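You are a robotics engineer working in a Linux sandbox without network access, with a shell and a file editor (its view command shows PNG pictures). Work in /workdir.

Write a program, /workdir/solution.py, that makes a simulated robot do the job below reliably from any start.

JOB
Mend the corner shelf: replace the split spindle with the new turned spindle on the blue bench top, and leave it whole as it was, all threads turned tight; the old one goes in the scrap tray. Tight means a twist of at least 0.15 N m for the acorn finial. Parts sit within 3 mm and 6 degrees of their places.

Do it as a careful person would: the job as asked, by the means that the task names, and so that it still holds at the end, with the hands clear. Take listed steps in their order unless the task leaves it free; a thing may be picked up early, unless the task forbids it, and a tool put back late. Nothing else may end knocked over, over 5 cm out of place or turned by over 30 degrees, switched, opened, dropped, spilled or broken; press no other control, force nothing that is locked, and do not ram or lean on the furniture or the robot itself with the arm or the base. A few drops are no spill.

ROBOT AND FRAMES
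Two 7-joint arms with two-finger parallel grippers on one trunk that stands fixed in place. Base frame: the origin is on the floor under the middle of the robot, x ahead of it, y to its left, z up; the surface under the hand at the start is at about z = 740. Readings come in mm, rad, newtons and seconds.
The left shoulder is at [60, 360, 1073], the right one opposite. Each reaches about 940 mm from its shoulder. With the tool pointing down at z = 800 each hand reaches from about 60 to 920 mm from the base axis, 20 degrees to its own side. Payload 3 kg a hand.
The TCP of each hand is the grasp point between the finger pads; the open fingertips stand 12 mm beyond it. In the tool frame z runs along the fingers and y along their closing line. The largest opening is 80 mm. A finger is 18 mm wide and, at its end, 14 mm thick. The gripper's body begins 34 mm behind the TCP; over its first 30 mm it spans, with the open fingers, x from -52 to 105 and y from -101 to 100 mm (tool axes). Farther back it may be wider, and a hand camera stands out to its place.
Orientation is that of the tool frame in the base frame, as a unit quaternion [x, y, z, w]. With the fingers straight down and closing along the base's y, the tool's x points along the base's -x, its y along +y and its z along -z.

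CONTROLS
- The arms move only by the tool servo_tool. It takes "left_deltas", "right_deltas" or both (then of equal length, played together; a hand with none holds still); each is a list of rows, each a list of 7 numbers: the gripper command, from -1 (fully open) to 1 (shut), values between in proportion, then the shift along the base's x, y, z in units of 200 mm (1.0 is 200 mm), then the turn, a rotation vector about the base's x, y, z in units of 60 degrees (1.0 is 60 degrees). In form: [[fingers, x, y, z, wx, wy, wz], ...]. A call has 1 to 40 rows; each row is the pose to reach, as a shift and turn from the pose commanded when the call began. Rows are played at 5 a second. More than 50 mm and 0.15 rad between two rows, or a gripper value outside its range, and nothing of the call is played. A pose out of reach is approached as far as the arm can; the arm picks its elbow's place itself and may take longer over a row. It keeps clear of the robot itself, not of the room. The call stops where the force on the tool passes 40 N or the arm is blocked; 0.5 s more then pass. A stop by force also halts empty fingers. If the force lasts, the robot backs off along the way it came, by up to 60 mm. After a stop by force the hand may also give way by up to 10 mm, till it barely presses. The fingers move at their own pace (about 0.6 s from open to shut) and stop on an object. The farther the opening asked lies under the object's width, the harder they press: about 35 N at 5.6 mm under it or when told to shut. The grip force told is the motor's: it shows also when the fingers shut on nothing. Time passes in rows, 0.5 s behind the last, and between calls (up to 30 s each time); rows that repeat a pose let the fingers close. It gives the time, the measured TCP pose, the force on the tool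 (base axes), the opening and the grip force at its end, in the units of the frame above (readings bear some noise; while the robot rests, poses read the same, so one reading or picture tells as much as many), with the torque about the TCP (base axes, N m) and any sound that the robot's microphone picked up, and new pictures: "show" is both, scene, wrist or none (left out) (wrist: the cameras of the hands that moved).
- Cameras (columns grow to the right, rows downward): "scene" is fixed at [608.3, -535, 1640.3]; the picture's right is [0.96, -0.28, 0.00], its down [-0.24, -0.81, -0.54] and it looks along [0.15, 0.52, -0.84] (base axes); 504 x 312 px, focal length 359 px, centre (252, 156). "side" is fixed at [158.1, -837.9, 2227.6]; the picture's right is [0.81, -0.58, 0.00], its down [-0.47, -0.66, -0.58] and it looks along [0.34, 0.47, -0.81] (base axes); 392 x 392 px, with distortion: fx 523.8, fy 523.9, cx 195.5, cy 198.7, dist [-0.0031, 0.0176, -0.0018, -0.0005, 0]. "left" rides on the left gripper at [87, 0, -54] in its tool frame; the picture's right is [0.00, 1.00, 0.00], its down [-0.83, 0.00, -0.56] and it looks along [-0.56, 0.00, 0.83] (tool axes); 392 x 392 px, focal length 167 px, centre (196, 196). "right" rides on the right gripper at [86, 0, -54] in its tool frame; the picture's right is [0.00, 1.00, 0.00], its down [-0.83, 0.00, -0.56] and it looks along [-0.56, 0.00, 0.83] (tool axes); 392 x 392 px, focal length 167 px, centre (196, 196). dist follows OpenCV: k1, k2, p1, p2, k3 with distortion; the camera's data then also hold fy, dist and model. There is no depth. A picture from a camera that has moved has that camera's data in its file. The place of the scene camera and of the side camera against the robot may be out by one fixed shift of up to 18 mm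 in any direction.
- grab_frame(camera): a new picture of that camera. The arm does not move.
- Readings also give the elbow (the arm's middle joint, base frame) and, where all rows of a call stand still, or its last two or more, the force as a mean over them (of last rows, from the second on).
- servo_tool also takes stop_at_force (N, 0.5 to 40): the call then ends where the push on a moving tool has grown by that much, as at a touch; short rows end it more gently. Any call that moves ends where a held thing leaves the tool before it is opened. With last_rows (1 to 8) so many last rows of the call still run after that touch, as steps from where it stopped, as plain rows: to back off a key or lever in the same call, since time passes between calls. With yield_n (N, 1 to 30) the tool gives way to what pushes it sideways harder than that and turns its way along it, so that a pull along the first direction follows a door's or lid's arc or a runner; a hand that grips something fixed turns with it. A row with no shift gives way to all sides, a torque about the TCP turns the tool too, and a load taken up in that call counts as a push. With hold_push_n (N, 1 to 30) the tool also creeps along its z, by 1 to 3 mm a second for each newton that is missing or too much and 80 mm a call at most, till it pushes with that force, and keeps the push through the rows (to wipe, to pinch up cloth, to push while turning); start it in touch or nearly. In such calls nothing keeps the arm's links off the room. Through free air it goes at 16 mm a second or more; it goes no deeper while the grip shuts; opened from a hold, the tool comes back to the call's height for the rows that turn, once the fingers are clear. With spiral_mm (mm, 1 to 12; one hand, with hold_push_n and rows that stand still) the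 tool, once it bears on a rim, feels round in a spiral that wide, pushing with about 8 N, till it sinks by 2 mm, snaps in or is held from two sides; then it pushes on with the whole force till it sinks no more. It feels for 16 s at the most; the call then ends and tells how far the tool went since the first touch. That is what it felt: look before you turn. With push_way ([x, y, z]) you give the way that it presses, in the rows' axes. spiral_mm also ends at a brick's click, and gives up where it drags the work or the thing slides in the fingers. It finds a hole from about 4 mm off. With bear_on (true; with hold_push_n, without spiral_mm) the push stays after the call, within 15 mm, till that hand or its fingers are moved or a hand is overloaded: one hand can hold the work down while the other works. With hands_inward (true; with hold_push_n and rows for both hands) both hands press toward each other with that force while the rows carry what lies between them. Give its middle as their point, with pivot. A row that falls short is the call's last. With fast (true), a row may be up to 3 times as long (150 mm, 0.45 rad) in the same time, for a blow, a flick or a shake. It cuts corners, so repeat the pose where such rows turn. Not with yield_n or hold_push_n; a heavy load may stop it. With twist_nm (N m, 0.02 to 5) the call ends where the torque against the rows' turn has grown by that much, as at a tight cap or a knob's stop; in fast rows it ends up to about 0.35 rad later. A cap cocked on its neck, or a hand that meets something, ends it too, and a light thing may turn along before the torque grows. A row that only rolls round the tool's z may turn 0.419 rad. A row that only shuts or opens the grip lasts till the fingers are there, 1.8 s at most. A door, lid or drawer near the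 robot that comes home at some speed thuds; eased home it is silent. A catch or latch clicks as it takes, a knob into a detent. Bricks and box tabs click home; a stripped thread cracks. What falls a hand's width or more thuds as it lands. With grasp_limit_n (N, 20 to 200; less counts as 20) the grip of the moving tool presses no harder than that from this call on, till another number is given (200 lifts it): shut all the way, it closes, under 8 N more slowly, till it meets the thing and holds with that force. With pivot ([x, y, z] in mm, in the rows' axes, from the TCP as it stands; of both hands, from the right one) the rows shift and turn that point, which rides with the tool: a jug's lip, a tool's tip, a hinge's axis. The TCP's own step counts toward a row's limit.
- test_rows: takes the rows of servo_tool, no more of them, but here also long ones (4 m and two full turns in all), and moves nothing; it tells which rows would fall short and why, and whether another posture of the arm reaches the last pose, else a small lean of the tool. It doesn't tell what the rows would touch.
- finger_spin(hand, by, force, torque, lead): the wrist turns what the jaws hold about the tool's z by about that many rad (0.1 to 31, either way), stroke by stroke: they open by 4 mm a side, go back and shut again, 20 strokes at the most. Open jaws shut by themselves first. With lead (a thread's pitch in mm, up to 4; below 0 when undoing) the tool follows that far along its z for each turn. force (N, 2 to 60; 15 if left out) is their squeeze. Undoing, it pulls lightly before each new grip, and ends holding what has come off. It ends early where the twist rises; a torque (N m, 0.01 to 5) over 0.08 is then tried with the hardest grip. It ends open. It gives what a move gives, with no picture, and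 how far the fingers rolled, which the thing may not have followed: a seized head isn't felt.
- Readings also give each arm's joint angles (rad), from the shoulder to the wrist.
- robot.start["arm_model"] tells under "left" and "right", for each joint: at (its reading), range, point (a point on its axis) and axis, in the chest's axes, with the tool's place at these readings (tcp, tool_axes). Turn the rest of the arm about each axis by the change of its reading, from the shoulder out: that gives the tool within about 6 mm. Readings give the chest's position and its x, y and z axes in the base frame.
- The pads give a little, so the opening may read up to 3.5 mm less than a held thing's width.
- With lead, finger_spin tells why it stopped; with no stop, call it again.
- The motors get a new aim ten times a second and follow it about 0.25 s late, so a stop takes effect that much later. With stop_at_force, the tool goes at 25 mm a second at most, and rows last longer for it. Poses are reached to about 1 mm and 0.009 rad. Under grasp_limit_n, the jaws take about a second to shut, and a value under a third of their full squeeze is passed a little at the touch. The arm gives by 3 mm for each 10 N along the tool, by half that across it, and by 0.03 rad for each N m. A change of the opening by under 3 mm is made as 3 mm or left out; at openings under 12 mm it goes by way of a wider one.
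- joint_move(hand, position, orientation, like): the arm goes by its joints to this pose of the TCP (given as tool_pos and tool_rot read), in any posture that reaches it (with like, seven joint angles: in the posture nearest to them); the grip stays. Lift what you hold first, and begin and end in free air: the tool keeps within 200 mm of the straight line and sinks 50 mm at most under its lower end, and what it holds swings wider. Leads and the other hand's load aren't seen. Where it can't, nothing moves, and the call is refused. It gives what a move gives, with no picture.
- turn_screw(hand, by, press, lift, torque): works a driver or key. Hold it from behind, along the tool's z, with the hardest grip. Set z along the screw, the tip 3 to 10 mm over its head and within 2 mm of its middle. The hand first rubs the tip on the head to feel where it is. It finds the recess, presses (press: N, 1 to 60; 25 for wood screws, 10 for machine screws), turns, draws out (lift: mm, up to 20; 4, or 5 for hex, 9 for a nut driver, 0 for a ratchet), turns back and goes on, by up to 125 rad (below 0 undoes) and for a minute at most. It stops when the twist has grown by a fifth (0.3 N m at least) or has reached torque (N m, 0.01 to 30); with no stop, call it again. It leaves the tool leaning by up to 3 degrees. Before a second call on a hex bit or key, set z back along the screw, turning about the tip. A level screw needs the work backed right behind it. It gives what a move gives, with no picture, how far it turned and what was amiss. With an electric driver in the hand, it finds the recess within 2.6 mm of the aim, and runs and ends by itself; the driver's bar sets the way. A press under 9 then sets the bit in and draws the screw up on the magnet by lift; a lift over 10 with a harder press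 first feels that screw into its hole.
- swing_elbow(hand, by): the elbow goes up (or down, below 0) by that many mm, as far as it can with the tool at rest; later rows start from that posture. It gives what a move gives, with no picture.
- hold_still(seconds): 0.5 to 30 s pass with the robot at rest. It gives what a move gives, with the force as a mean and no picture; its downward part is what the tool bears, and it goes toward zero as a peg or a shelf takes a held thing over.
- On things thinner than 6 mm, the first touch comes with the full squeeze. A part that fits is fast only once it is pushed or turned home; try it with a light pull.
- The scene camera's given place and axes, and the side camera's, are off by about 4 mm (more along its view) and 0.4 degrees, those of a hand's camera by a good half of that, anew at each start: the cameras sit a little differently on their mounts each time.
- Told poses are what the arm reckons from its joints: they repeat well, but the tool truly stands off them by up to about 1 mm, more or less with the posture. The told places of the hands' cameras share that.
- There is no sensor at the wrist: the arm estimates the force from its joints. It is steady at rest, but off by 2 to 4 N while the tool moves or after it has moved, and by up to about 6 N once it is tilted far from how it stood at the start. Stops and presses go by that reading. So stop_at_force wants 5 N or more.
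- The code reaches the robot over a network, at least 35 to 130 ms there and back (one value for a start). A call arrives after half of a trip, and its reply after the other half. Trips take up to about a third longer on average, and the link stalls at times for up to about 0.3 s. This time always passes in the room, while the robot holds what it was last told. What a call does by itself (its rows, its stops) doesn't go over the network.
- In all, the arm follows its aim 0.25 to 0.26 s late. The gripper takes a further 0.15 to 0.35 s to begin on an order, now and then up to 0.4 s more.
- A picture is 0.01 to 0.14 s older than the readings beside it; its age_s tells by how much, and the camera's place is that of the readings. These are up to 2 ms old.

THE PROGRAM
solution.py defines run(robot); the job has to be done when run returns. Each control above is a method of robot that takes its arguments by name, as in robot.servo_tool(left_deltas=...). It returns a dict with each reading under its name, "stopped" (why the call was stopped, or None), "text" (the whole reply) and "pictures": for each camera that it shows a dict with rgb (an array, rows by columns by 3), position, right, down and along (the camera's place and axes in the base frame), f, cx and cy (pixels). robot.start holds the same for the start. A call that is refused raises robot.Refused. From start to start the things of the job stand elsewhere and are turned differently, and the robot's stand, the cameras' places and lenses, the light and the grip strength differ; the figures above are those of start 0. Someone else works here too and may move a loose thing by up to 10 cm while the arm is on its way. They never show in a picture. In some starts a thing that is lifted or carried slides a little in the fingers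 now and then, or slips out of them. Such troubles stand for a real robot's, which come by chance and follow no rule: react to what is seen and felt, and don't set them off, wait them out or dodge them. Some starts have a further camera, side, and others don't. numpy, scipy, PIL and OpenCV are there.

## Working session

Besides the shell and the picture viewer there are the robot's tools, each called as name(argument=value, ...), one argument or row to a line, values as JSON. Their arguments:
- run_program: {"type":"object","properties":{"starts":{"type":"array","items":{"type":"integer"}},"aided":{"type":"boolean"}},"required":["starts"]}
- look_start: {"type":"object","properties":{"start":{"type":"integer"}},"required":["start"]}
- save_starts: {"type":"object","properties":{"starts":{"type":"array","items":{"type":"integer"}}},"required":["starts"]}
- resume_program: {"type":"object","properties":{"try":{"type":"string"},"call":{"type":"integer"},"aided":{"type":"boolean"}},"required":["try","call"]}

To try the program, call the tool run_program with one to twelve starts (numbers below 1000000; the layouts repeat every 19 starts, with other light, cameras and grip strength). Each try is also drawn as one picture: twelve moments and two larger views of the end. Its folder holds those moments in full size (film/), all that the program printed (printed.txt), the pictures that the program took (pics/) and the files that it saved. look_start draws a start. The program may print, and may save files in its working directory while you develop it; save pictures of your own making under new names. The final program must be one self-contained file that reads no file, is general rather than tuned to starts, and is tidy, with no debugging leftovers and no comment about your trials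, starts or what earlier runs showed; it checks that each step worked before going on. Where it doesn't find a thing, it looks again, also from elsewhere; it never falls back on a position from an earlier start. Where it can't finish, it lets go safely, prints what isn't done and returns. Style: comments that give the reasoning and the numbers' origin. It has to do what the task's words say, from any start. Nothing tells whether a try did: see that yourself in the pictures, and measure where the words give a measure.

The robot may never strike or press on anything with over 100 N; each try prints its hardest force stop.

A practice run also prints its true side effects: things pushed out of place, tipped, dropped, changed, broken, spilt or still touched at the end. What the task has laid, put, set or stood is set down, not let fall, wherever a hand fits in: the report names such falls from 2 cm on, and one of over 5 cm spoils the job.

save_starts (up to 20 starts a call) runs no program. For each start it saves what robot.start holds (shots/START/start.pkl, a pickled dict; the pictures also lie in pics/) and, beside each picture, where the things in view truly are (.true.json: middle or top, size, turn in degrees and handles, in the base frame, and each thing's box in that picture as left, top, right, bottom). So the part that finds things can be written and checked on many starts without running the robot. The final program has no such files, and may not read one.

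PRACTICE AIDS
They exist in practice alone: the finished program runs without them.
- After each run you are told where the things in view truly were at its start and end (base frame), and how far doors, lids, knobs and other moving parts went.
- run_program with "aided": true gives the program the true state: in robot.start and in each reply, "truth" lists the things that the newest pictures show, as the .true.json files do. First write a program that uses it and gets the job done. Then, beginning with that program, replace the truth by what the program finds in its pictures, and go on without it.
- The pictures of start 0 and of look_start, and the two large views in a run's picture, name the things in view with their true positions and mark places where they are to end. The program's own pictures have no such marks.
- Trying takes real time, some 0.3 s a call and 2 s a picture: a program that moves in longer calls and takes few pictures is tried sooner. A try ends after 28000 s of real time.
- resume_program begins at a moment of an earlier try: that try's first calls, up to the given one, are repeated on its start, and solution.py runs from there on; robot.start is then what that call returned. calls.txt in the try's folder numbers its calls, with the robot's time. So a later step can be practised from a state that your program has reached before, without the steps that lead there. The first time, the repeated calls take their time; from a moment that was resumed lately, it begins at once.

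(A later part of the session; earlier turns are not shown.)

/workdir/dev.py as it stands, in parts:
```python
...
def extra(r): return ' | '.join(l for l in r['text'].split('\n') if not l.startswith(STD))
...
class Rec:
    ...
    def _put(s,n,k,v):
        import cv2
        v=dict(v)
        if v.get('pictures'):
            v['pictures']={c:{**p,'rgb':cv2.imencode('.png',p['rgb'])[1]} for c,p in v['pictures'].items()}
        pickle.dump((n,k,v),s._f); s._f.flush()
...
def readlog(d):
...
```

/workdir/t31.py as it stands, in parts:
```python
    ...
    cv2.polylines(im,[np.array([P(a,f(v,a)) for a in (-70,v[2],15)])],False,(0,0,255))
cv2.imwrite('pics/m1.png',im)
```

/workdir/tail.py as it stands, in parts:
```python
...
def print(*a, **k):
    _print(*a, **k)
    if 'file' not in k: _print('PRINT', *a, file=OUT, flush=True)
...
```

```bash
cd /workdir && cp final_v7.py solution.py; for s in 705 707 708; do echo == $s; grep -n -E "ARMED|FORCED|hunt@|PRINT" runs/070_start$s/out.txt | cut -c1-170 | head -12; grep -B7 -m1 "FORCED DROP" runs/070_start$s/out.txt | cut -c1-110; done; echo == 713; grep -A24 "FORCED DROP" runs/070_start713/out.txt | grep -v "fit@.*\(tray\|acorn\|block\)" | cut -c1-150 | tail -n 22;  grep -B22 -m1 "no room or reach" runs/070_start713/out.txt | cut -c1-150
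```

```text
== 705
176:ARMED 6 127.68378773069055
212:FORCED DROP upper rail [724.   11.8 886.6]
214:PRINT Trying to take off the upper rail: the upper rail slipped out of the fingers
223:  hunt@151 upper rail 0.94 [848.07  37.04 740.   -81.25] err (array([ 1.35,  2.86, -0.08]), 'tilt', 6.7, 0) 24s
229:  hunt@159 upper rail 0.95 [846.58  35.82 739.58 -81.13] err (array([ 0.66,  1.77, -0.44]), 'tilt', 1.5, 0) 21s
230:PRINT Trying to take off the upper rail: the hand can't get at the upper rail
231:PRINT Trying to take off the upper rail: the hand can't get at the upper rail
232:PRINT Trying to take off the upper rail: the hand can't get at the upper rail
233:PRINT Trying to take off the upper rail: the hand can't get at the upper rail
234:PRINT Trying to take off the upper rail: the hand can't get at the upper rail
241:PRINT Not done: take off the upper rail; put the split spindle in the tray; fit the new spindle; fit the upper rail; fit the first finial; fit the corner finial; fit 
  fit@143 held rail 0.45 [-12.17  -0.43  15.44] err (array([0.11, 7.84, 0.65]), 'tilt', 0.2, 0) 
  fit@143 held rail 0.46 [-12.18  -0.43  15.38] err (array([0.12, 7.84, 0.72]), 'tilt', 0.3, 0) 
  fit@143 held rail 0.46 [-12.32  -0.43  15.36] err (array([0.1 , 7.98, 0.73]), 'tilt', 0.3, 0) 
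  fit@143 held rail 0.64 [-5.5  -0.45 15.4 ] err (array([0.72, 1.18, 0.69]), 'tilt', 0.3, 0) 
   .144 379s r 4 [733.5, -92.1, 868.0] q3 0.679 q7 -0.972 F [-0.7, 0.7, -1.9] w 23.8 29.7  
   .145 380s r 2 [733.2, -92.2, 887.0] q3 0.691 q7 -0.979 F [1.1, 0.3, -4.3] w 23.8 30.2  
   .146 382s r 7 [724.0, 11.8, 886.6] q3 0.656 q7 -0.89 F [-0.8, -2.3, -0.8] w 31.8 0.1  heard: thud
FORCED DROP upper rail [724.   11.8 886.6]
== 707
168:ARMED 6 88.11733442542686
177:FORCED DROP upper rail [ 748.  -210.6  888.1]
179:PRINT Trying to take off the upper rail: the upper rail slipped out of the fingers
188:  hunt@139 upper rail 0.59 [ 761.36 -264.69  756.22 -170.13] err (array([-2.2 , -3.17,  3.62]), 'tilt', 37.5, 174) 11s
195:  hunt@147 upper rail 0.61 [ 758.75 -269.47  751.94 -166.49] err (array([-6.28, -3.01,  1.08]), 'tilt', 5.8, 174) 22s
287:  hunt@183 upper rail 0.95 [493.29  41.61 758.64  29.69] err (array([ 1.65, -1.55,  0.64]), 'tilt', 178.8, 180) 15s
295:  hunt@191 upper rail 0.97 [493.33  41.69 757.99  29.66] err (array([ 1.64, -1.39, -0.01]), 'tilt', 179.4, 180) 12s
340:FORCED LOSS on end
356:  hunt@249 upper rail 0.91 [ 574.65 -550.94  854.7   -28.18] err (array([-0.41, -1.19,  0.7 ]), 'tilt', 90.0, 90) 11s
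362:  hunt@257 upper rail 0.85 [ 574.33 -551.03  854.52  -28.32] err (array([-0.75, -1.29,  0.49]), 'tilt', 90.2, 90) 8s
418:ARMED 7 86.06062644221765
454:FORCED DROP lower rail [737.7 -50.6 886.4]
   .130 352s r 4 [688.5, -226.9, 848.1] q3 0.916 q7 -2.709 F [0.3, -0.3, -1.2] w 23.8 36.5  
  inhand@131 upper gallery rail [-8.5 -1.2  7.1] tilt 0
  fit@131  shelf 1.0 [ 777.61 -202.18  740.52  105.48] err [ 1.02 -1.65 -0.2 ] 
  fit@131 held rail 0.96 [-6.05  0.43 16.26] err (array([ 0.87, -1.46, -0.16]), 'tilt', 0.1, 0) 
   .132 354s r 4 [688.4, -226.8, 868.2] q3 0.944 q7 -2.723 F [-0.6, -0.1, 0.1] w 23.8 36.3  
   .133 355s r 2 [688.4, -226.6, 887.1] q3 0.969 q7 -2.737 F [-0.8, 1.6, -0.6] w 23.8 35.9  
   .134 357s r 6 [748.0, -210.6, 888.1] q3 0.902 q7 -2.793 F [-0.5, -1.6, 0.8] w 32.0 0.0  heard: thud
FORCED DROP upper rail [ 748.  -210.6  888.1]
== 708
165:ARMED 6 61.1128952595002
201:FORCED DROP upper rail [ 696.2 -119.9  886.5]
203:PRINT Trying to take off the upper rail: the upper rail slipped out of the fingers
212:  hunt@152 upper rail 0.8 [ 781.5  -123.01  751.94   96.16] err (array([-0.51, -0.95, -0.41]), 'tilt', 92.2, 90) 20s
218:  hunt@160 upper rail 0.8 [ 781.56 -122.66  752.17  108.93] err (array([-0.46, -0.59,  0.15]), 'tilt', 90.1, 90) 21s
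219:PRINT Trying to take off the upper rail: the hand can't get at the upper rail
220:PRINT Trying to take off the upper rail: the hand can't get at the upper rail
221:PRINT Trying to take off the upper rail: the hand can't get at the upper rail
222:PRINT Trying to take off the upper rail: the hand can't get at the upper rail
223:PRINT Trying to take off the upper rail: the hand can't get at the upper rail
230:PRINT Not done: take off the upper rail; put the split spindle in the tray; fit the new spindle; fit the upper rail; fit the first finial; fit the corner finial; fit 
  fit@144 held rail 0.41 [-10.77  -0.25  15.34] err (array([1.26, 4.08, 0.19]), 'tilt', 0.2, 0) 
  fit@144 held rail 0.42 [-10.83  -0.24  15.33] err (array([1.27, 4.14, 0.2 ]), 'tilt', 0.2, 0) 
  fit@144 held rail 0.47 [-12.55  -0.24  15.31] err (array([1.78, 5.78, 0.22]), 'tilt', 0.2, 0) 
  fit@144 held rail 0.56 [-5.49 -0.23 15.31] err (array([-0.29, -0.99,  0.2 ]), 'tilt', 0.2, 0) 
   .145 376s r 4 [684.7, -152.3, 867.9] q3 0.637 q7 -0.639 F [-0.4, -0.5, -1.6] w 24.0 28.8  
   .146 377s r 2 [684.6, -152.2, 886.2] q3 0.654 q7 -0.651 F [0.0, -0.5, -1.3] w 24.0 29.0  
   .147 379s r 5 [696.2, -119.9, 886.5] q3 0.656 q7 -0.606 F [0.5, 0.5, -0.6] w 32.0 0.1  heard: thud
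FORCED DROP upper rail [ 696.2 -119.9  886.5]
== 713
FORCED DROP upper rail [611.9  -3.4 887.2]
   .137 369s r 1 [612.8, -3.9, 887.4] q3 0.744 q7 -1.246 F [-1.2, -0.2, -1.6] w 0.0 32.6 {'grasp_limit_n': 200} 
PRINT Trying to take off the upper rail: the upper rail slipped out of the fingers
   .138 370s r 1 [612.8, -3.9, 887.4] q3 0.744 q7 -1.246 F [-1.3, -0.3, -1.6] w 22.0 0.0 {'grasp_limit_n': 200} 
   .139 372s r 1 [612.8, -3.9, 887.4] q3 0.744 q7 -1.246 F [-1.3, -0.4, -1.5] w 79.6 0.1 {'grasp_limit_n': 200} 
   .140 375s r 13 [671.9, 39.9, 1069.5] q3 0.99 q7 -2.847 F [-1.5, 1.2, -0.7] w 79.6 0.1  
   .142 378s r 13 [677.5, -103.6, 1070.7] q3 0.84 q7 -1.527 F [-0.1, 1.1, -1.2] w 79.6 0.1  
   .144 381s r 13 [505.0, -69.0, 1069.2] q3 0.792 q7 -0.04 F [0.3, 0.1, -1.1] w 79.6 0.1  
   .146 385s r 13 [541.6, 104.2, 1069.6] q3 0.681 q7 1.936 F [-1.0, -2.9, -1.0] w 79.6 0.0  
  fit@141  shelf 0.82 [ 529.07  113.58  740.   -145.52] err [-1.07 -0.1   0.34] 
  hunt@141 upper rail 0.93 [657.87  44.74 758.13 134.17] err (array([-0.02,  1.01,  0.18]), 'tilt', 173.6, 180) 25s
   .148 401s r 7 [646.0, 64.7, 890.6] q3 0.534 q7 1.838 F [-0.8, -0.8, -0.4] w 79.6 0.1  
   .150 404s r 13 [639.2, 29.2, 890.7] q3 0.801 q7 0.367 F [-0.5, 0.9, -1.9] w 79.6 0.2  
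   .152 407s r 13 [674.2, 23.8, 889.6] q3 0.988 q7 -1.189 F [-2.0, 0.6, -0.6] w 79.6 0.0  
   .154 411s r 13 [680.5, 57.8, 889.8] q3 1.131 q7 -2.724 F [-0.6, -1.5, 0.5] w 79.6 0.0  
  fit@149  shelf 0.88 [ 529.25  113.04  740.   -145.52] err [-0.9  -0.63  0.33] 
  hunt@149 upper rail 0.98 [658.11  44.62 758.09 134.08] err (array([-0.46,  0.24,  0.09]), 'tilt', 179.5, 180) 20s
   .156 429s r 9 [716.5, -14.9, 869.1] q3 1.011 q7 -1.787 F [0.4, 0.1, -0.9] w 79.6 0.1  
  fit@157  rail 0.87 [657.99  44.33 758.09 134.21] err (array([-0.57, -0.05,  0.09]), 'tilt', 179.5, 180) 
   .158 434s r 4 [715.3, -15.1, 802.3] q3 0.965 q7 -1.78 F [-0.4, -0.7, -1.0] w 79.6 0.0  
  fit@159  rail 0.72 [657.92  44.36 758.09 134.12] err (array([-0.64, -0.01,  0.09]), 'tilt', 179.5, 180) 
   .181 483s r 16 [511.4, -415.1, 1069.1] q3 0.319 q7 1.735 F [-1.9, 0.0, -1.5] w 80.0 0.1  
   .183 486s r 13 [382.3, -496.1, 1070.0] q3 -0.11 q7 0.051 F [0.7, 1.3, -3.3] w 80.0 0.0  
   .185 489s r 13 [415.4, -644.3, 1069.9] q3 -0.599 q7 -1.677 F [-1.0, 1.5, -1.7] w 80.0 0.0  
   .187 493s r 13 [577.9, -577.6, 1070.4] q3 -0.625 q7 -3.17 F [-1.7, -1.0, 0.3] w 80.0 0.1  
  hunt@182 upper rail 0.92 [ 507.92 -513.1   759.06  -59.63] err (array([-1.97,  0.14,  1.12]), 'tilt', 173.6, 180) 20s
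   .189 509s r 6 [529.5, -520.4, 890.0] q3 -0.529 q7 -3.252 F [-0.2, -0.5, -0.4] w 80.0 0.0  
   .191 512s r 13 [497.9, -535.8, 890.2] q3 -0.763 q7 -1.74 F [0.2, 0.5, -0.9] w 80.0 0.1  
   .193 515s r 13 [482.9, -503.4, 889.8] q3 -0.859 q7 -0.066 F [-0.4, -2.1, -1.9] w 80.0 0.0  
   .195 519s r 13 [514.2, -487.6, 889.6] q3 -1.014 q7 1.417 F [-2.2, -1.2, -0.2] w 80.0 0.0  
  fit@190  block 0.86 [ 663.96 -309.23  740.    -90.06] err (array([-1.04,  0.77,  0.  ]), 'tilt', 0.0, 0) 
  hunt@190 upper rail 0.93 [ 507.82 -513.5   758.12  -59.85] err (array([-1.16,  0.25,  0.12]), 'tilt', 179.8, 180) 12s
   .197 534s r 14 [544.6, -577.7, 865.7] q3 -0.572 q7 0.15 F [0.3, 1.4, -0.4] w 80.0 0.1  
  fit@198  rail 1.0 [ 508.24 -513.81  758.12  -59.96] err (array([-0.75, -0.05,  0.12]), 'tilt', 179.8, 180) 
   .199 536s r 4 [546.3, -579.6, 804.6] q3 -0.548 q7 0.112 F [-1.6, 2.3, 0.0] w 80.0 0.1  
  fit@200  rail 0.99 [ 508.37 -514.07  758.12  -59.95] err (array([-0.61, -0.31,  0.12]), 'tilt', 179.8, 180) 
   .201 537s r 1 [546.3, -579.6, 804.7] q3 -0.548 q7 0.112 F [-1.5, 2.3, 0.0] w 46.0 0.1 {'grasp_limit_n': 200} 
   .202 540s r 10 [546.1, -579.2, 756.8] q3 -0.51 q7 0.093 F [-1.6, -0.4, 2.8] w 46.0 0.0 {'stop_at_force': 6} 
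   .203 541s r 1 [546.1, -579.1, 756.8] q3 -0.51 q7 0.093 F [-1.7, -0.2, 3.0] w 23.8 42.2 {'grasp_limit_n': 200} 
   .204 543s r 4 [546.3, -579.4, 768.6] q3 -0.515 q7 0.099 F [-0.4, -0.3, -0.5] w 23.8 41.6  
  inhand@205 upper gallery rail [47.7 -0.3 62.2] tilt 180
  fit@205 held rail 1.0 [52.16 -1.   54.09] err (array([-0.19, -1.15, -0.18]), 'tilt', 179.9, 180) 
   .206 544s r 4 [546.2, -579.4, 789.0] q3 -0.55 q7 0.099 F [-0.5, -0.5, -1.4] w 23.8 41.9  
PRINT Trying to take off the upper rail: the hand has no room or reach for that
```

```bash
cd /workdir && grep -B34 -m1 "can't get to" runs/070_start711/out.txt | cut -c1-170; python - <<'E'
from dev import *
L=readlog('runs/070_start711')
for i,(n,k,v) in enumerate(L):
    if n!='grab_frame' and 'right_joint angles' in v and i>235 and i<300 and i%3==0: print(i,v['right_tool_pos'],np.round(v['right_joint angles'],2))
print([j['range'] for j in L[0][2]['arm_model']['right']['joints']] if 'joints' in L[0][2]['arm_model']['right'] else L[0][2]['arm_model']['right'].keys())
E
```

```text
   .303 699s r 4 [458.1, -390.3, 768.8] q3 -0.227 q7 -0.374 F [-0.2, 1.6, -1.7] w 18.0 32.2  
  inhand@304 upper gallery rail [48.4 -0.2 58.7] tilt 90
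  fit@304 held rail 1.0 [47.68 -8.28 58.11] err (array([-1.29, -0.48, -0.1 ]), 'tilt', 90.0, 90) 
   .305 700s r 4 [458.2, -390.5, 788.3] q3 -0.229 q7 -0.391 F [-1.2, 1.0, -2.6] w 18.0 31.9  
   .306 702s r 5 [457.8, -390.3, 883.8] q3 -0.229 q7 -0.482 F [0.4, 2.2, -2.9] w 18.0 32.4  
   .307 705s r 10 [725.2, -475.0, 1056.4] q3 -0.286 q7 -1.047 F [-1.1, 0.5, -1.4] w 18.0 32.0  
   .308 709s r 17 [724.7, -475.5, 1056.9] q3 0.056 q7 -2.065 F [-1.1, -2.0, -3.4] w 18.0 32.0  
  inhand@309 upper gallery rail [48.5 -0.2 58.5] tilt 90
  fit@309 held rail 1.0 [47.22 -7.88 58.03] err (array([-1.32,  0.62, -0.73]), 'tilt', 90.0, 90) 
   .310 714s r 7 [725.2, -474.4, 949.4] q3 0.065 q7 -2.173 F [-0.1, -3.5, -1.1] w 18.0 32.2 {'stop_at_force': 15} 
   .311 717s r 11 [725.5, -474.6, 929.0] q3 0.068 q7 -2.19 F [-0.7, -3.4, 0.5] w 18.0 32.1 {'stop_at_force': 6} 
   .312 718s r 1 [725.6, -474.7, 927.8] q3 0.068 q7 -2.192 F [-0.8, -2.3, -2.3] w 39.8 0.1 {'grasp_limit_n': 200} 
   .313 720s r 5 [725.0, -474.0, 1009.5] q3 0.075 q7 -2.108 F [-1.3, -2.8, -2.0] w 39.8 0.2  
   .314 723s r 13 [717.1, -470.7, 1010.5] q3 0.038 q7 -1.152 F [-3.2, -0.1, -1.3] w 39.8 0.0  
  fit@315  rail 0.94 [ 732.43 -472.72  854.5   174.62] err (array([-1.53, -0.88,  0.5 ]), 'tilt', 90.0, 90) 
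   .316 724s r 3 [715.5, -470.5, 977.4] q3 0.12 q7 -1.211 F [-3.6, 0.3, -2.5] w 39.8 0.1  
  fit@317  rail 0.99 [ 733.52 -473.57  854.5   173.61] err (array([-0.43, -1.57,  0.5 ]), 'tilt', 90.0, 90) 
   .318 726s r 1 [715.4, -470.7, 977.4] q3 0.12 q7 -1.213 F [-3.6, 0.7, -2.1] w 45.8 0.0 {'grasp_limit_n': 200} 
   .319 728s r 10 [716.3, -471.3, 929.9] q3 0.099 q7 -1.923 F [-4.0, 0.6, -1.2] w 45.8 0.0 {'stop_at_force': 6} 
   .320 729s r 2 [716.1, -470.8, 929.2] q3 0.082 q7 -1.936 F [-3.4, -0.1, -1.1] w 45.8 0.1  
   .321 730s r 2 [716.8, -471.7, 929.6] q3 0.063 q7 -1.948 F [-3.5, 0.1, -1.8] w 45.8 0.1  
   .322 731s r 2 [716.7, -472.2, 929.6] q3 0.061 q7 -1.95 F [-3.7, 0.2, -1.9] w 45.8 0.0  
   .323 733s r 1 [717.8, -471.7, 929.2] q3 0.061 q7 -1.948 F [-3.6, -0.3, -1.9] w 24.0 31.5 {'grasp_limit_n': 200} 
   .324 734s r 4 [716.7, -472.8, 941.7] q3 0.192 q7 -1.906 F [-2.3, 0.4, -2.4] w 24.0 31.8  
  inhand@325 upper gallery rail [46.5 -0.2 61.6] tilt 89
  fit@325 held rail 1.0 [39.21  0.45 66.35] err (array([-0.41,  0.75, -0.39]), 'tilt', 89.4, 89) 
   .326 736s r 4 [717.4, -472.8, 961.0] q3 0.62 q7 -1.878 F [-2.9, 1.0, -2.0] w 24.0 32.5  
   .327 738s r 5 [717.5, -472.5, 1057.3] q3 1.019 q7 -2.417 F [-4.1, 1.3, -2.5] w 24.0 32.2  
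   .328 739s r 20 [714.9, -471.7, 1056.4] q3 0.325 q7 -2.929 F [-3.1, 0.2, -2.2] w 24.0 32.1  right hand out of reach, approached as far as the arm can: row 2 (row 2: joi
   .329 740s r 19 [714.0, -471.2, 1055.2] q3 0.316 q7 -2.909 F [-3.0, -0.2, -2.4] w 24.0 32.5  right hand out of reach, approached as far as the arm can: row 1 (row 1: jo
   .330 740s r 19 [712.9, -471.7, 1054.3] q3 0.316 q7 -2.909 F [-2.4, 0.0, -2.6] w 24.0 32.2  right hand out of reach, approached as far as the arm can: row 1 (row 1: joi
   .331 741s r 19 [712.2, -471.5, 1053.3] q3 0.311 q7 -2.896 F [-2.1, 0.1, -1.4] w 24.0 32.4  right hand out of reach, approached as far as the arm can: row 1 (row 1: joi
   .332 742s r 19 [711.2, -471.3, 1053.1] q3 0.3 q7 -2.88 F [-3.1, -0.3, -1.4] w 24.0 32.5  right hand out of reach, approached as far as the arm can: row 1 (row 1: joint
   .333 743s r 19 [710.2, -471.0, 1052.0] q3 0.3 q7 -2.878 F [-2.6, -1.0, -1.7] w 24.0 31.4  right hand out of reach, approached as far as the arm can: row 1 (row 1: join
PRINT Trying to take off the upper rail: the right hand can't get to [ 690. -468. 1057.]
237 [536.9, -543.1, 977.5] [-1.88 -0.05  1.43  2.74 -0.31 -0.36  0.25]
243 [537.9, -543.8, 976.8] [-1.87 -0.07  1.48  2.74 -0.11 -0.35  0.17]
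246 [538.5, -543.4, 929.4] [-2.58 -0.29  2.12  2.71 -0.39 -0.53  0.49]
249 [538.1, -543.7, 928.9] [-2.64 -0.28  2.16  2.7  -0.47 -0.54  0.51]
255 [538.2, -543.9, 1056.8] [ 0.91  0.18 -1.09  2.05 -0.53  1.35 -0.97]
261 [475.5, -400.7, 758.1] [ 0.86  0.71 -0.68  2.29 -0.22  0.84 -0.68]
267 [434.8, -469.6, 804.1] [ 0.59  0.28 -0.73  2.7   0.7   0.3  -1.84]
270 [434.9, -469.8, 755.9] [ 0.37  0.44 -0.45  2.62  0.98  0.22 -2.06]
273 [435.0, -469.1, 787.8] [ 0.53  0.34 -0.64  2.67  0.81  0.28 -1.92]
276 [434.9, -469.0, 869.0] [ 0.92 -0.12 -1.25  2.75 -0.27  0.44 -1.14]
279 [403.5, -585.7, 1069.7] [ 0.39 -0.66 -0.87  2.47 -0.53  1.19 -1.44]
285 [426.1, -432.9, 889.8] [-0.17 -0.16 -0.03  2.81 -0.02  0.48  1.65]
291 [444.4, -463.2, 890.4] [ 0.47 -0.12 -0.76  2.73 -0.17  0.5  -3.02]
297 [458.6, -390.4, 805.0] [ 0.4   0.42 -0.24  2.34 -0.6   1.05 -0.41]
dict_keys(['at', 'range', 'point', 'axis', 'slides', 'tcp', 'tool_axes'])
```

```bash
cd /workdir && grep -n -E "^STEP|FORCED|hunt@|PRINT" runs/070_start710/out.txt | cut -c1-170 | sed -n 6,48p; python - <<'E'
from dev import *
L=readlog('runs/070_start711')
print(np.round(L[0][2]['arm_model']['right']['range'],2).tolist())
for i in (313,314,316,319,324,326,327,328,333): print(i,L[i][2]['right_tool_pos'],np.round(L[i][2]['right_joint angles'],2), extra(L[i][2])[:260] if i==328 else '')
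L=readlog('runs/070_start710')
seen=0
for i,(n,k,v) in enumerate(L):
    if 'out of reach' in v.get('text','') and seen<2: seen+=1; print(i,v['right_tool_pos'],np.round(v['right_joint angles'],2), extra(v)[:200])
E
```

```text
147:STEP 6 call 124 real 455: take off the upper rail
165:FORCED DROP upper rail [ 509.8 -132.3  886.6]
167:PRINT Trying to take off the upper rail: the upper rail slipped out of the fingers
177:  hunt@143 upper rail 0.92 [ 504.87 -134.24  740.46 -165.1 ] err (array([ 0.03, -0.25,  0.43]), 'tilt', 3.2, 0) 20s
185:  hunt@151 upper rail 0.98 [ 504.61 -135.45  740.05 -165.17] err (array([-0.36, -0.88,  0.05]), 'tilt', 0.6, 0) 23s
209:  hunt@175 upper rail 0.91 [ 505.13 -135.9   740.13 -165.1 ] err (array([ 0.1 , -1.15,  0.12]), 'tilt', 1.8, 0) 14s
217:  hunt@183 upper rail 0.98 [ 504.49 -135.3   739.95 -165.17] err (array([-0.47, -0.76, -0.05]), 'tilt', 0.4, 0) 13s
224:PRINT Trying to take off the upper rail: the right hand can't get to [ 424. -156.  868.]
272:STEP 7 call 238 real 773: take off the lower rail
317:FORCED DROP lower rail [568.4  38.6 886.8]
319:PRINT Trying to take off the lower rail: the lower rail slipped out of the fingers
331:  hunt@257 lower rail 0.82 [637.45  55.94 752.86 108.53] err (array([-0.7 , -0.77,  1.68]), 'tilt', 84.8, 90) 11s
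339:  hunt@265 lower rail 0.81 [ 638.     56.48  751.89 -148.64] err (array([-0.19, -0.23, -0.12]), 'tilt', 90.0, 90) 9s
353:  hunt@279 lower rail 0.79 [637.23  55.83 752.81 109.61] err (array([-0.9 , -0.87,  1.87]), 'tilt', 83.2, 90) 10s
361:  hunt@287 lower rail 0.82 [638.1   56.35 751.71 -86.11] err (array([-0.1 , -0.35, -0.35]), 'tilt', 90.4, 90) 10s
402:PRINT Trying to take off the lower rail: the lower rail slipped out of the fingers
415:  hunt@310 lower rail 0.87 [605.77  45.57 753.02 -46.54] err (array([ 0.33, -1.11,  0.56]), 'tilt', 93.0, 90) 12s
425:  hunt@318 lower rail 0.95 [605.2   46.14 752.55 -54.83] err (array([-0.25, -0.53,  0.2 ]), 'tilt', 92.2, 90) 9s
570:STEP 8 call 406 real 1303: put the split spindle in the tray
579:PRINT Trying to put the split spindle in the tray: the fingers met something on their way to the split spindle
587:PRINT Trying to put the split spindle in the tray: the fingers met something on their way to the split spindle
596:PRINT Trying to put the split spindle in the tray: the fingers met something on their way to the split spindle
635:STEP 9 call 453 real 1371: fit the new spindle
661:PRINT Trying to fit the new spindle: the new spindle isn't between the fingers
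672:  hunt@482 new spindle 0.85 [ 512.76 -111.05  861.56   93.88] err (array([ 15.58, -19.26,  63.46]), 'tilt', 102.3, 0) 6s
682:  hunt@490 new spindle 0.45 [308.28   8.36 774.54  72.28] err (array([-114.51,  123.26,   -8.35]), 'tilt', 79.2, 0) 7s
690:  hunt@498 new spindle 0.04 [313.07   6.15 778.08  77.12] err (array([-112.36,  121.96,   -6.28]), 'tilt', 81.5, 0) 6s
699:  hunt@506 new spindle 0.48 [ 614.82 -310.99  753.06  -87.9 ] err (array([  9.11, -18.59,  23.74]), 'tilt', 7.5, 90) 7s
708:  hunt@514 new spindle 0.34 [ 615.79 -260.61  755.41  -90.99] err (array([ 7.21, 26.94, 26.4 ]), 'tilt', 1.1, 90) 8s
717:  hunt@522 new spindle 0.51 [ 876.75 -106.33  758.72   80.97] err (array([ 127.56, -208.24,   19.03]), 'tilt', 71.1, 90) 8s
724:  hunt@530 new spindle 0.49 [883.8  -20.42 778.1   92.38] err (array([ 130.78, -121.39,   14.69]), 'tilt', 107.5, 90) 6s
731:  hunt@538 new spindle 0.49 [885.21 -20.27 775.11 -81.12] err (array([ 127.98, -119.59,   18.23]), 'tilt', 97.4, 90) 7s
735:PRINT Trying to fit the new spindle: the hand can't get at the new spindle
736:PRINT Trying to fit the new spindle: the hand can't get at the new spindle
737:PRINT Trying to fit the new spindle: the hand can't get at the new spindle
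738:PRINT Trying to fit the new spindle: the hand can't get at the new spindle
739:PRINT Trying to fit the new spindle: the hand can't get at the new spindle
740:STEP 10 call 547 real 1545: put away what the hand holds
741:STEP 11 call 547 real 1545: clear the hand away
745:PRINT Not done: fit the new spindle; fit the lower rail; fit the upper rail; fit the first finial; fit the corner finial; fit the third finial; leave the shelf where 
[[-2.86, 2.86], [-1.73, 1.73], [-2.86, 2.86], [0.1, 3.04], [-2.86, 2.86], [-0.58, 3.12], [-3.65, 2.08]]
313 [725.0, -474.0, 1009.5] [-0.41  0.61  0.08  1.41  0.65  1.45 -2.11] 
314 [717.1, -470.7, 1010.5] [-0.1   0.27  0.04  2.1   1.1   0.04 -1.15] 
316 [715.5, -470.5, 977.4] [-0.14  0.35  0.12  2.07  1.24 -0.09 -1.21] 
319 [716.3, -471.3, 929.9] [-0.12  0.48  0.1   1.89  1.94 -0.09 -1.92] 
324 [716.7, -472.8, 941.7] [-0.2   0.46  0.19  1.88  1.91 -0.13 -1.91] 
326 [717.4, -472.8, 961.0] [-0.56  0.5   0.62  1.88  1.75 -0.29 -1.88] 
327 [717.5, -472.5, 1057.3] [-0.85  0.57  1.02  1.64  2.13 -0.56 -2.42] 
328 [714.9, -471.7, 1056.4] [-0.38  0.47  0.32  1.46  2.84 -0.57 -2.93] right hand out of reach, approached as far as the arm can: row 2 (row 2: joint 5, 6 at its end (1 is at the shoulder); short by 1.0 mm and 0.105 rad)
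333 [710.2, -471.0, 1052.0] [-0.36  0.46  0.3   1.48  2.83 -0.57 -2.88] 
190 [443.6, -149.3, 874.0] [-2.23 -0.06  2.84  2.77  0.54 -0.   -3.64] right hand out of reach, approached as far as the arm can: row 5 (row 5: joint 3, 7 at its end (1 is at the shoulder); short by 22.0 mm and 0.087 rad)
191 [441.1, -149.8, 873.8] [-2.25 -0.05  2.87  2.78  0.57 -0.01 -3.66] right hand out of reach, approached as far as the arm can: row 1 (row 1: joint 3, 7 at its end (1 is at the shoulder); short by 19.0 mm and 0.07 rad)
```

View /workdir/runs/070_start710/film.png

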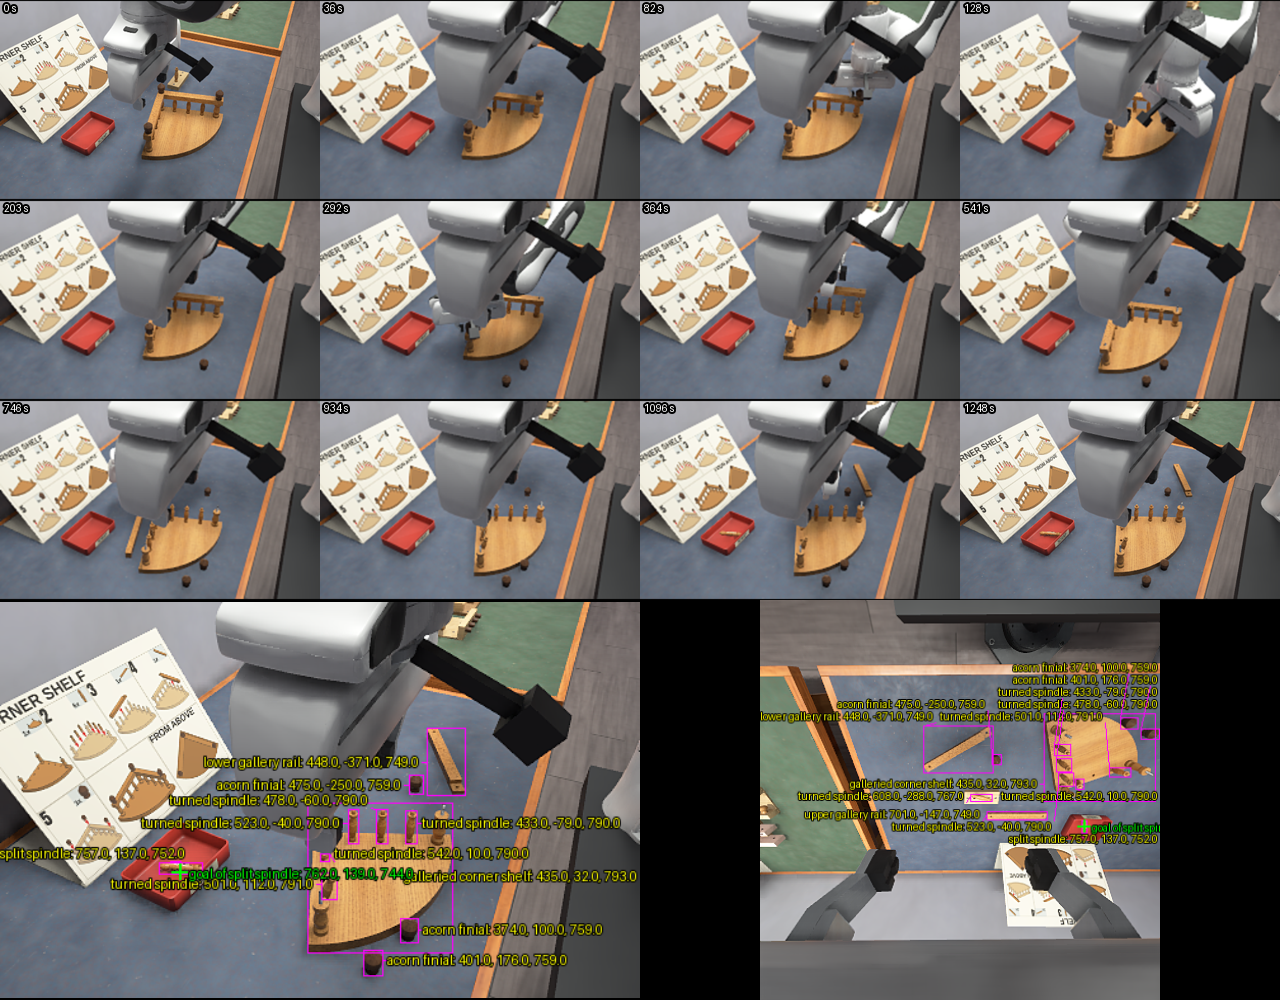

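```bash
cd /workdir && sed -n '362,402p;635,673p' runs/070_start710/out.txt | grep -v "held rail 0\.[0-5]" | cut -c1-175; python - <<'E'
from dev import *
import cv2
L=readlog('runs/070_start710')
idx=[i for i,(n,k,v) in enumerate(L) if n=='grab_frame' and (453<i<486 or 405<i<412)]
ims=[]
for i in idx[:8]:
    im=L[i][2]['pictures']['right']['rgb'].copy(); cv2.putText(im,str(i),(5,15),0,0.5,(255,255,0)); ims.append(im)
while len(ims)<8: ims.append(ims[0]*0)
cv2.imwrite('pics/m1.png',np.vstack([np.hstack(ims[:4]),np.hstack(ims[4:])])[...,::-1])
E
```

```text
   .294 746s r 13 [656.6, -32.9, 868.8] q3 0.876 q7 -1.274 F [-0.8, 0.9, 1.4] w 79.5 0.0  
  fit@295  rail 0.9 [636.86  57.47 751.71 -86.11] err (array([-1.33,  0.77, -0.35]), 'tilt', 90.4, 90) 
   .296 750s r 4 [653.9, -31.5, 801.8] q3 0.81 q7 -1.241 F [-0.5, -0.1, 1.2] w 79.5 0.1  
  fit@297  rail 0.66 [637.33  56.32 751.71 -85.68] err (array([-0.86, -0.45, -0.35]), 'tilt', 90.4, 90) 
   .298 753s r 1 [653.9, -31.6, 801.9] q3 0.81 q7 -1.241 F [-0.2, -0.1, 1.4] w 45.5 0.1 {'grasp_limit_n': 200} 
   .299 756s r 10 [654.0, -31.6, 753.7] q3 0.749 q7 -1.229 F [-1.0, 0.2, 0.8] w 45.5 0.0 {'stop_at_force': 6} 
   .300 757s r 2 [655.3, -32.4, 753.1] q3 0.75 q7 -1.239 F [-1.1, 1.4, 0.3] w 45.5 0.2  
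   .301 758s r 2 [655.8, -32.7, 754.4] q3 0.75 q7 -1.243 F [-0.9, -0.1, 0.8] w 45.5 0.0  
   .302 759s r 1 [656.9, -32.4, 754.9] q3 0.749 q7 -1.222 F [0.9, 1.1, 2.8] w 10.7 41.2 {'grasp_limit_n': 200} 
   .303 760s r 4 [655.5, -32.6, 765.9] q3 0.757 q7 -1.229 F [2.6, 1.7, -0.7] w 8.7 41.8  
  inhand@304 lower gallery rail [-96.2   3.    3.6] tilt 90
  fit@304 held rail 1.0 [-94.26  -4.12   3.01] err (array([-1.56, -1.03,  0.56]), 'tilt', 89.8, 90) 
  fit@304 held rail 1.0 [-96.01  -4.1    4.93] err (array([-2.62,  0.35, -1.37]), 'tilt', 89.8, 90) 
   .305 763s r 4 [655.8, -32.3, 786.0] q3 0.801 q7 -1.244 F [-0.6, -0.2, 0.8] w 0.0 21.3  stopped in row 4 (right hand): the held thing left the tool; the commanded pose is no
PRINT Trying to take off the lower rail: the lower rail slipped out of the fingers
STEP 9 call 453 real 1371: fit the new spindle
   .454 1038s r 13 [614.5, -260.9, 868.7] q3 0.637 q7 -2.681 F [-0.5, -0.2, -0.5] w 35.7 0.1  
  fit@455  block 0.48 [ 614.86 -259.92  740.    -89.81] err (array([ 6.86, 28.08, 22.  ]), 'tilt', 0.0, 90) 
   .456 1043s r 22 [461.1, -304.8, 1128.1] q3 0.653 q7 -0.457 F [-0.7, -1.3, -0.1] w 35.7 0.0  
   .457 1044s r 3 [453.3, -307.0, 1139.9] q3 0.646 q7 -0.346 F [-0.8, -1.1, 0.2] w 35.7 0.0  
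  search@458 block 0.48 [ 618.   -310.29  740.     91.44] err (array([ 10.  , -22.29,  22.  ]), 'tilt', 0.0, 90)
   .459 1048s r 9 [618.4, -310.6, 869.6] q3 0.757 q7 0.265 F [-1.8, -0.2, 1.1] w 35.7 0.0  
  fit@460  block 0.45 [ 615.51 -309.99  740.     90.21] err (array([  7.51, -21.99,  22.  ]), 'tilt', 0.0, 90) 
   .461 1049s r 2 [615.8, -310.2, 854.7] q3 0.728 q7 0.288 F [-0.3, -1.0, 1.1] w 35.7 0.1  
  fit@462  block 0.41 [ 615.1  -310.22  740.     90.05] err (array([  7.1 , -22.22,  22.  ]), 'tilt', 0.0, 90) 
   .463 1050s r 2 [615.9, -310.4, 869.5] q3 0.754 q7 0.264 F [-0.8, -0.7, 0.3] w 35.7 0.1  
   .464 1053s r 9 [453.3, -306.5, 1139.5] q3 0.682 q7 -0.382 F [-0.4, -0.4, 0.5] w 35.7 0.1  
  search@465 block 0.38 [ 616.67 -259.64  740.    -89.07] err (array([ 8.67, 28.36, 22.  ]), 'tilt', 0.0, 90)
   .466 1055s r 4 [467.6, -206.4, 1140.3] q3 0.822 q7 -0.372 F [-1.1, -1.3, 0.0] w 35.7 0.1  
  search@467 block 0.55 [ 618.16 -310.87  740.     90.75] err (array([ 10.16, -22.87,  22.  ]), 'tilt', 0.0, 90)
   .468 1057s r 4 [456.7, -308.3, 1140.0] q3 0.684 q7 -0.377 F [-1.1, -0.1, 1.4] w 35.7 0.0  
  search@469 block 0.49 [ 617.2  -260.23  740.    -90.59] err (array([ 9.2 , 27.77, 22.  ]), 'tilt', 0.0, 90)
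   .470 1061s r 9 [617.7, -259.6, 870.0] q3 0.836 q7 0.405 F [-0.8, -1.0, 1.1] w 35.7 0.1  
  fit@471  block 0.55 [ 615.76 -260.01  740.    -90.21] err (array([ 7.76, 27.99, 22.  ]), 'tilt', 0.0, 90) 
   .472 1063s r 2 [615.7, -260.0, 854.4] q3 0.803 q7 0.426 F [-0.5, -1.3, 1.9] w 35.7 0.0  
  fit@473  block 0.52 [ 614.93 -260.08  740.    -90.06] err (array([ 6.93, 27.92, 22.  ]), 'tilt', 0.0, 90) 
   .474 1064s r 1 [615.7, -260.0, 854.4] q3 0.803 q7 0.426 F [-0.4, -1.2, 1.7] w 35.7 0.1 {'grasp_limit_n': 200} 
   .475 1067s r 10 [616.1, -260.6, 806.6] q3 0.698 q7 0.48 F [-1.1, -0.8, 1.0] w 35.7 0.1 {'stop_at_force': 6} 
   .476 1068s r 2 [614.8, -260.2, 806.5] q3 0.698 q7 0.482 F [-0.8, -0.4, 0.7] w 35.7 0.1  
   .477 1069s r 1 [614.7, -260.2, 806.5] q3 0.698 q7 0.485 F [-0.7, -0.6, 1.3] w 0.0 32.5 {'grasp_limit_n': 200} 
   .478 1070s r 1 [614.2, -259.4, 806.9] q3 0.698 q7 0.487 F [-0.7, -0.7, 1.3] w 37.1 0.1 {'grasp_limit_n': 200} 
PRINT Trying to fit the new spindle: the new spindle isn't between the fingers
   .479 1072s r 4 [614.6, -259.8, 869.0] q3 0.834 q7 0.407 F [-0.6, -0.8, 1.2] w 37.1 0.1  
   .480 1073s r 1 [614.6, -259.8, 868.9] q3 0.834 q7 0.407 F [-0.6, -0.9, 1.2] w 80.0 0.1 {'grasp_limit_n': 200} 
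   .481 1077s r 13 [610.7, -235.0, 889.8] q3 0.614 q7 1.848 F [-0.3, -0.4, 1.2] w 80.0 0.1  
   .483 1080s r 13 [589.7, -264.5, 890.8] q3 0.909 q7 0.342 F [-0.4, 0.0, 0.7] w 80.0 0.0  
   .485 1083s r 13 [619.6, -284.8, 889.7] q3 1.105 q7 -1.087 F [-1.1, 0.0, 0.3] w 80.0 0.1  
   .487 1086s r 13 [639.1, -256.0, 889.8] q3 1.244 q7 -2.513 F [-1.3, -0.8, -0.3] w 80.0 0.1  
  fit@482  block 0.96 [ 615.21 -260.04  740.    -89.97] err (array([ 7.21, 27.96, 22.  ]), 'tilt', 0.0, 90) 
  fit@482  rail 0.98 [ 447.55 -369.95  740.    -60.08] err (array([ 0.54, -0.69,  0.  ]), 'tilt', 0.0, 0) 
  fit@482  rail 0.93 [ 700.66 -144.88  740.    -90.13] err (array([-0.35,  0.12,  0.  ]), 'tilt', 0.0, 0) 
  fit@482  acorn 1.0 [ 474.67 -250.47  740.     37.17] err (array([-0.33, -0.47,  0.  ]), 'tilt', 0.0, 0) 
  hunt@482 new spindle 0.85 [ 512.76 -111.05  861.56   93.88] err (array([ 15.58, -19.26,  63.46]), 'tilt', 102.3, 0) 6s
   .489 1096s r 7 [514.9, -65.7, 889.8] q3 1.337 q7 -2.447 F [-0.6, -0.9, 1.0] w 80.0 0.0  
```

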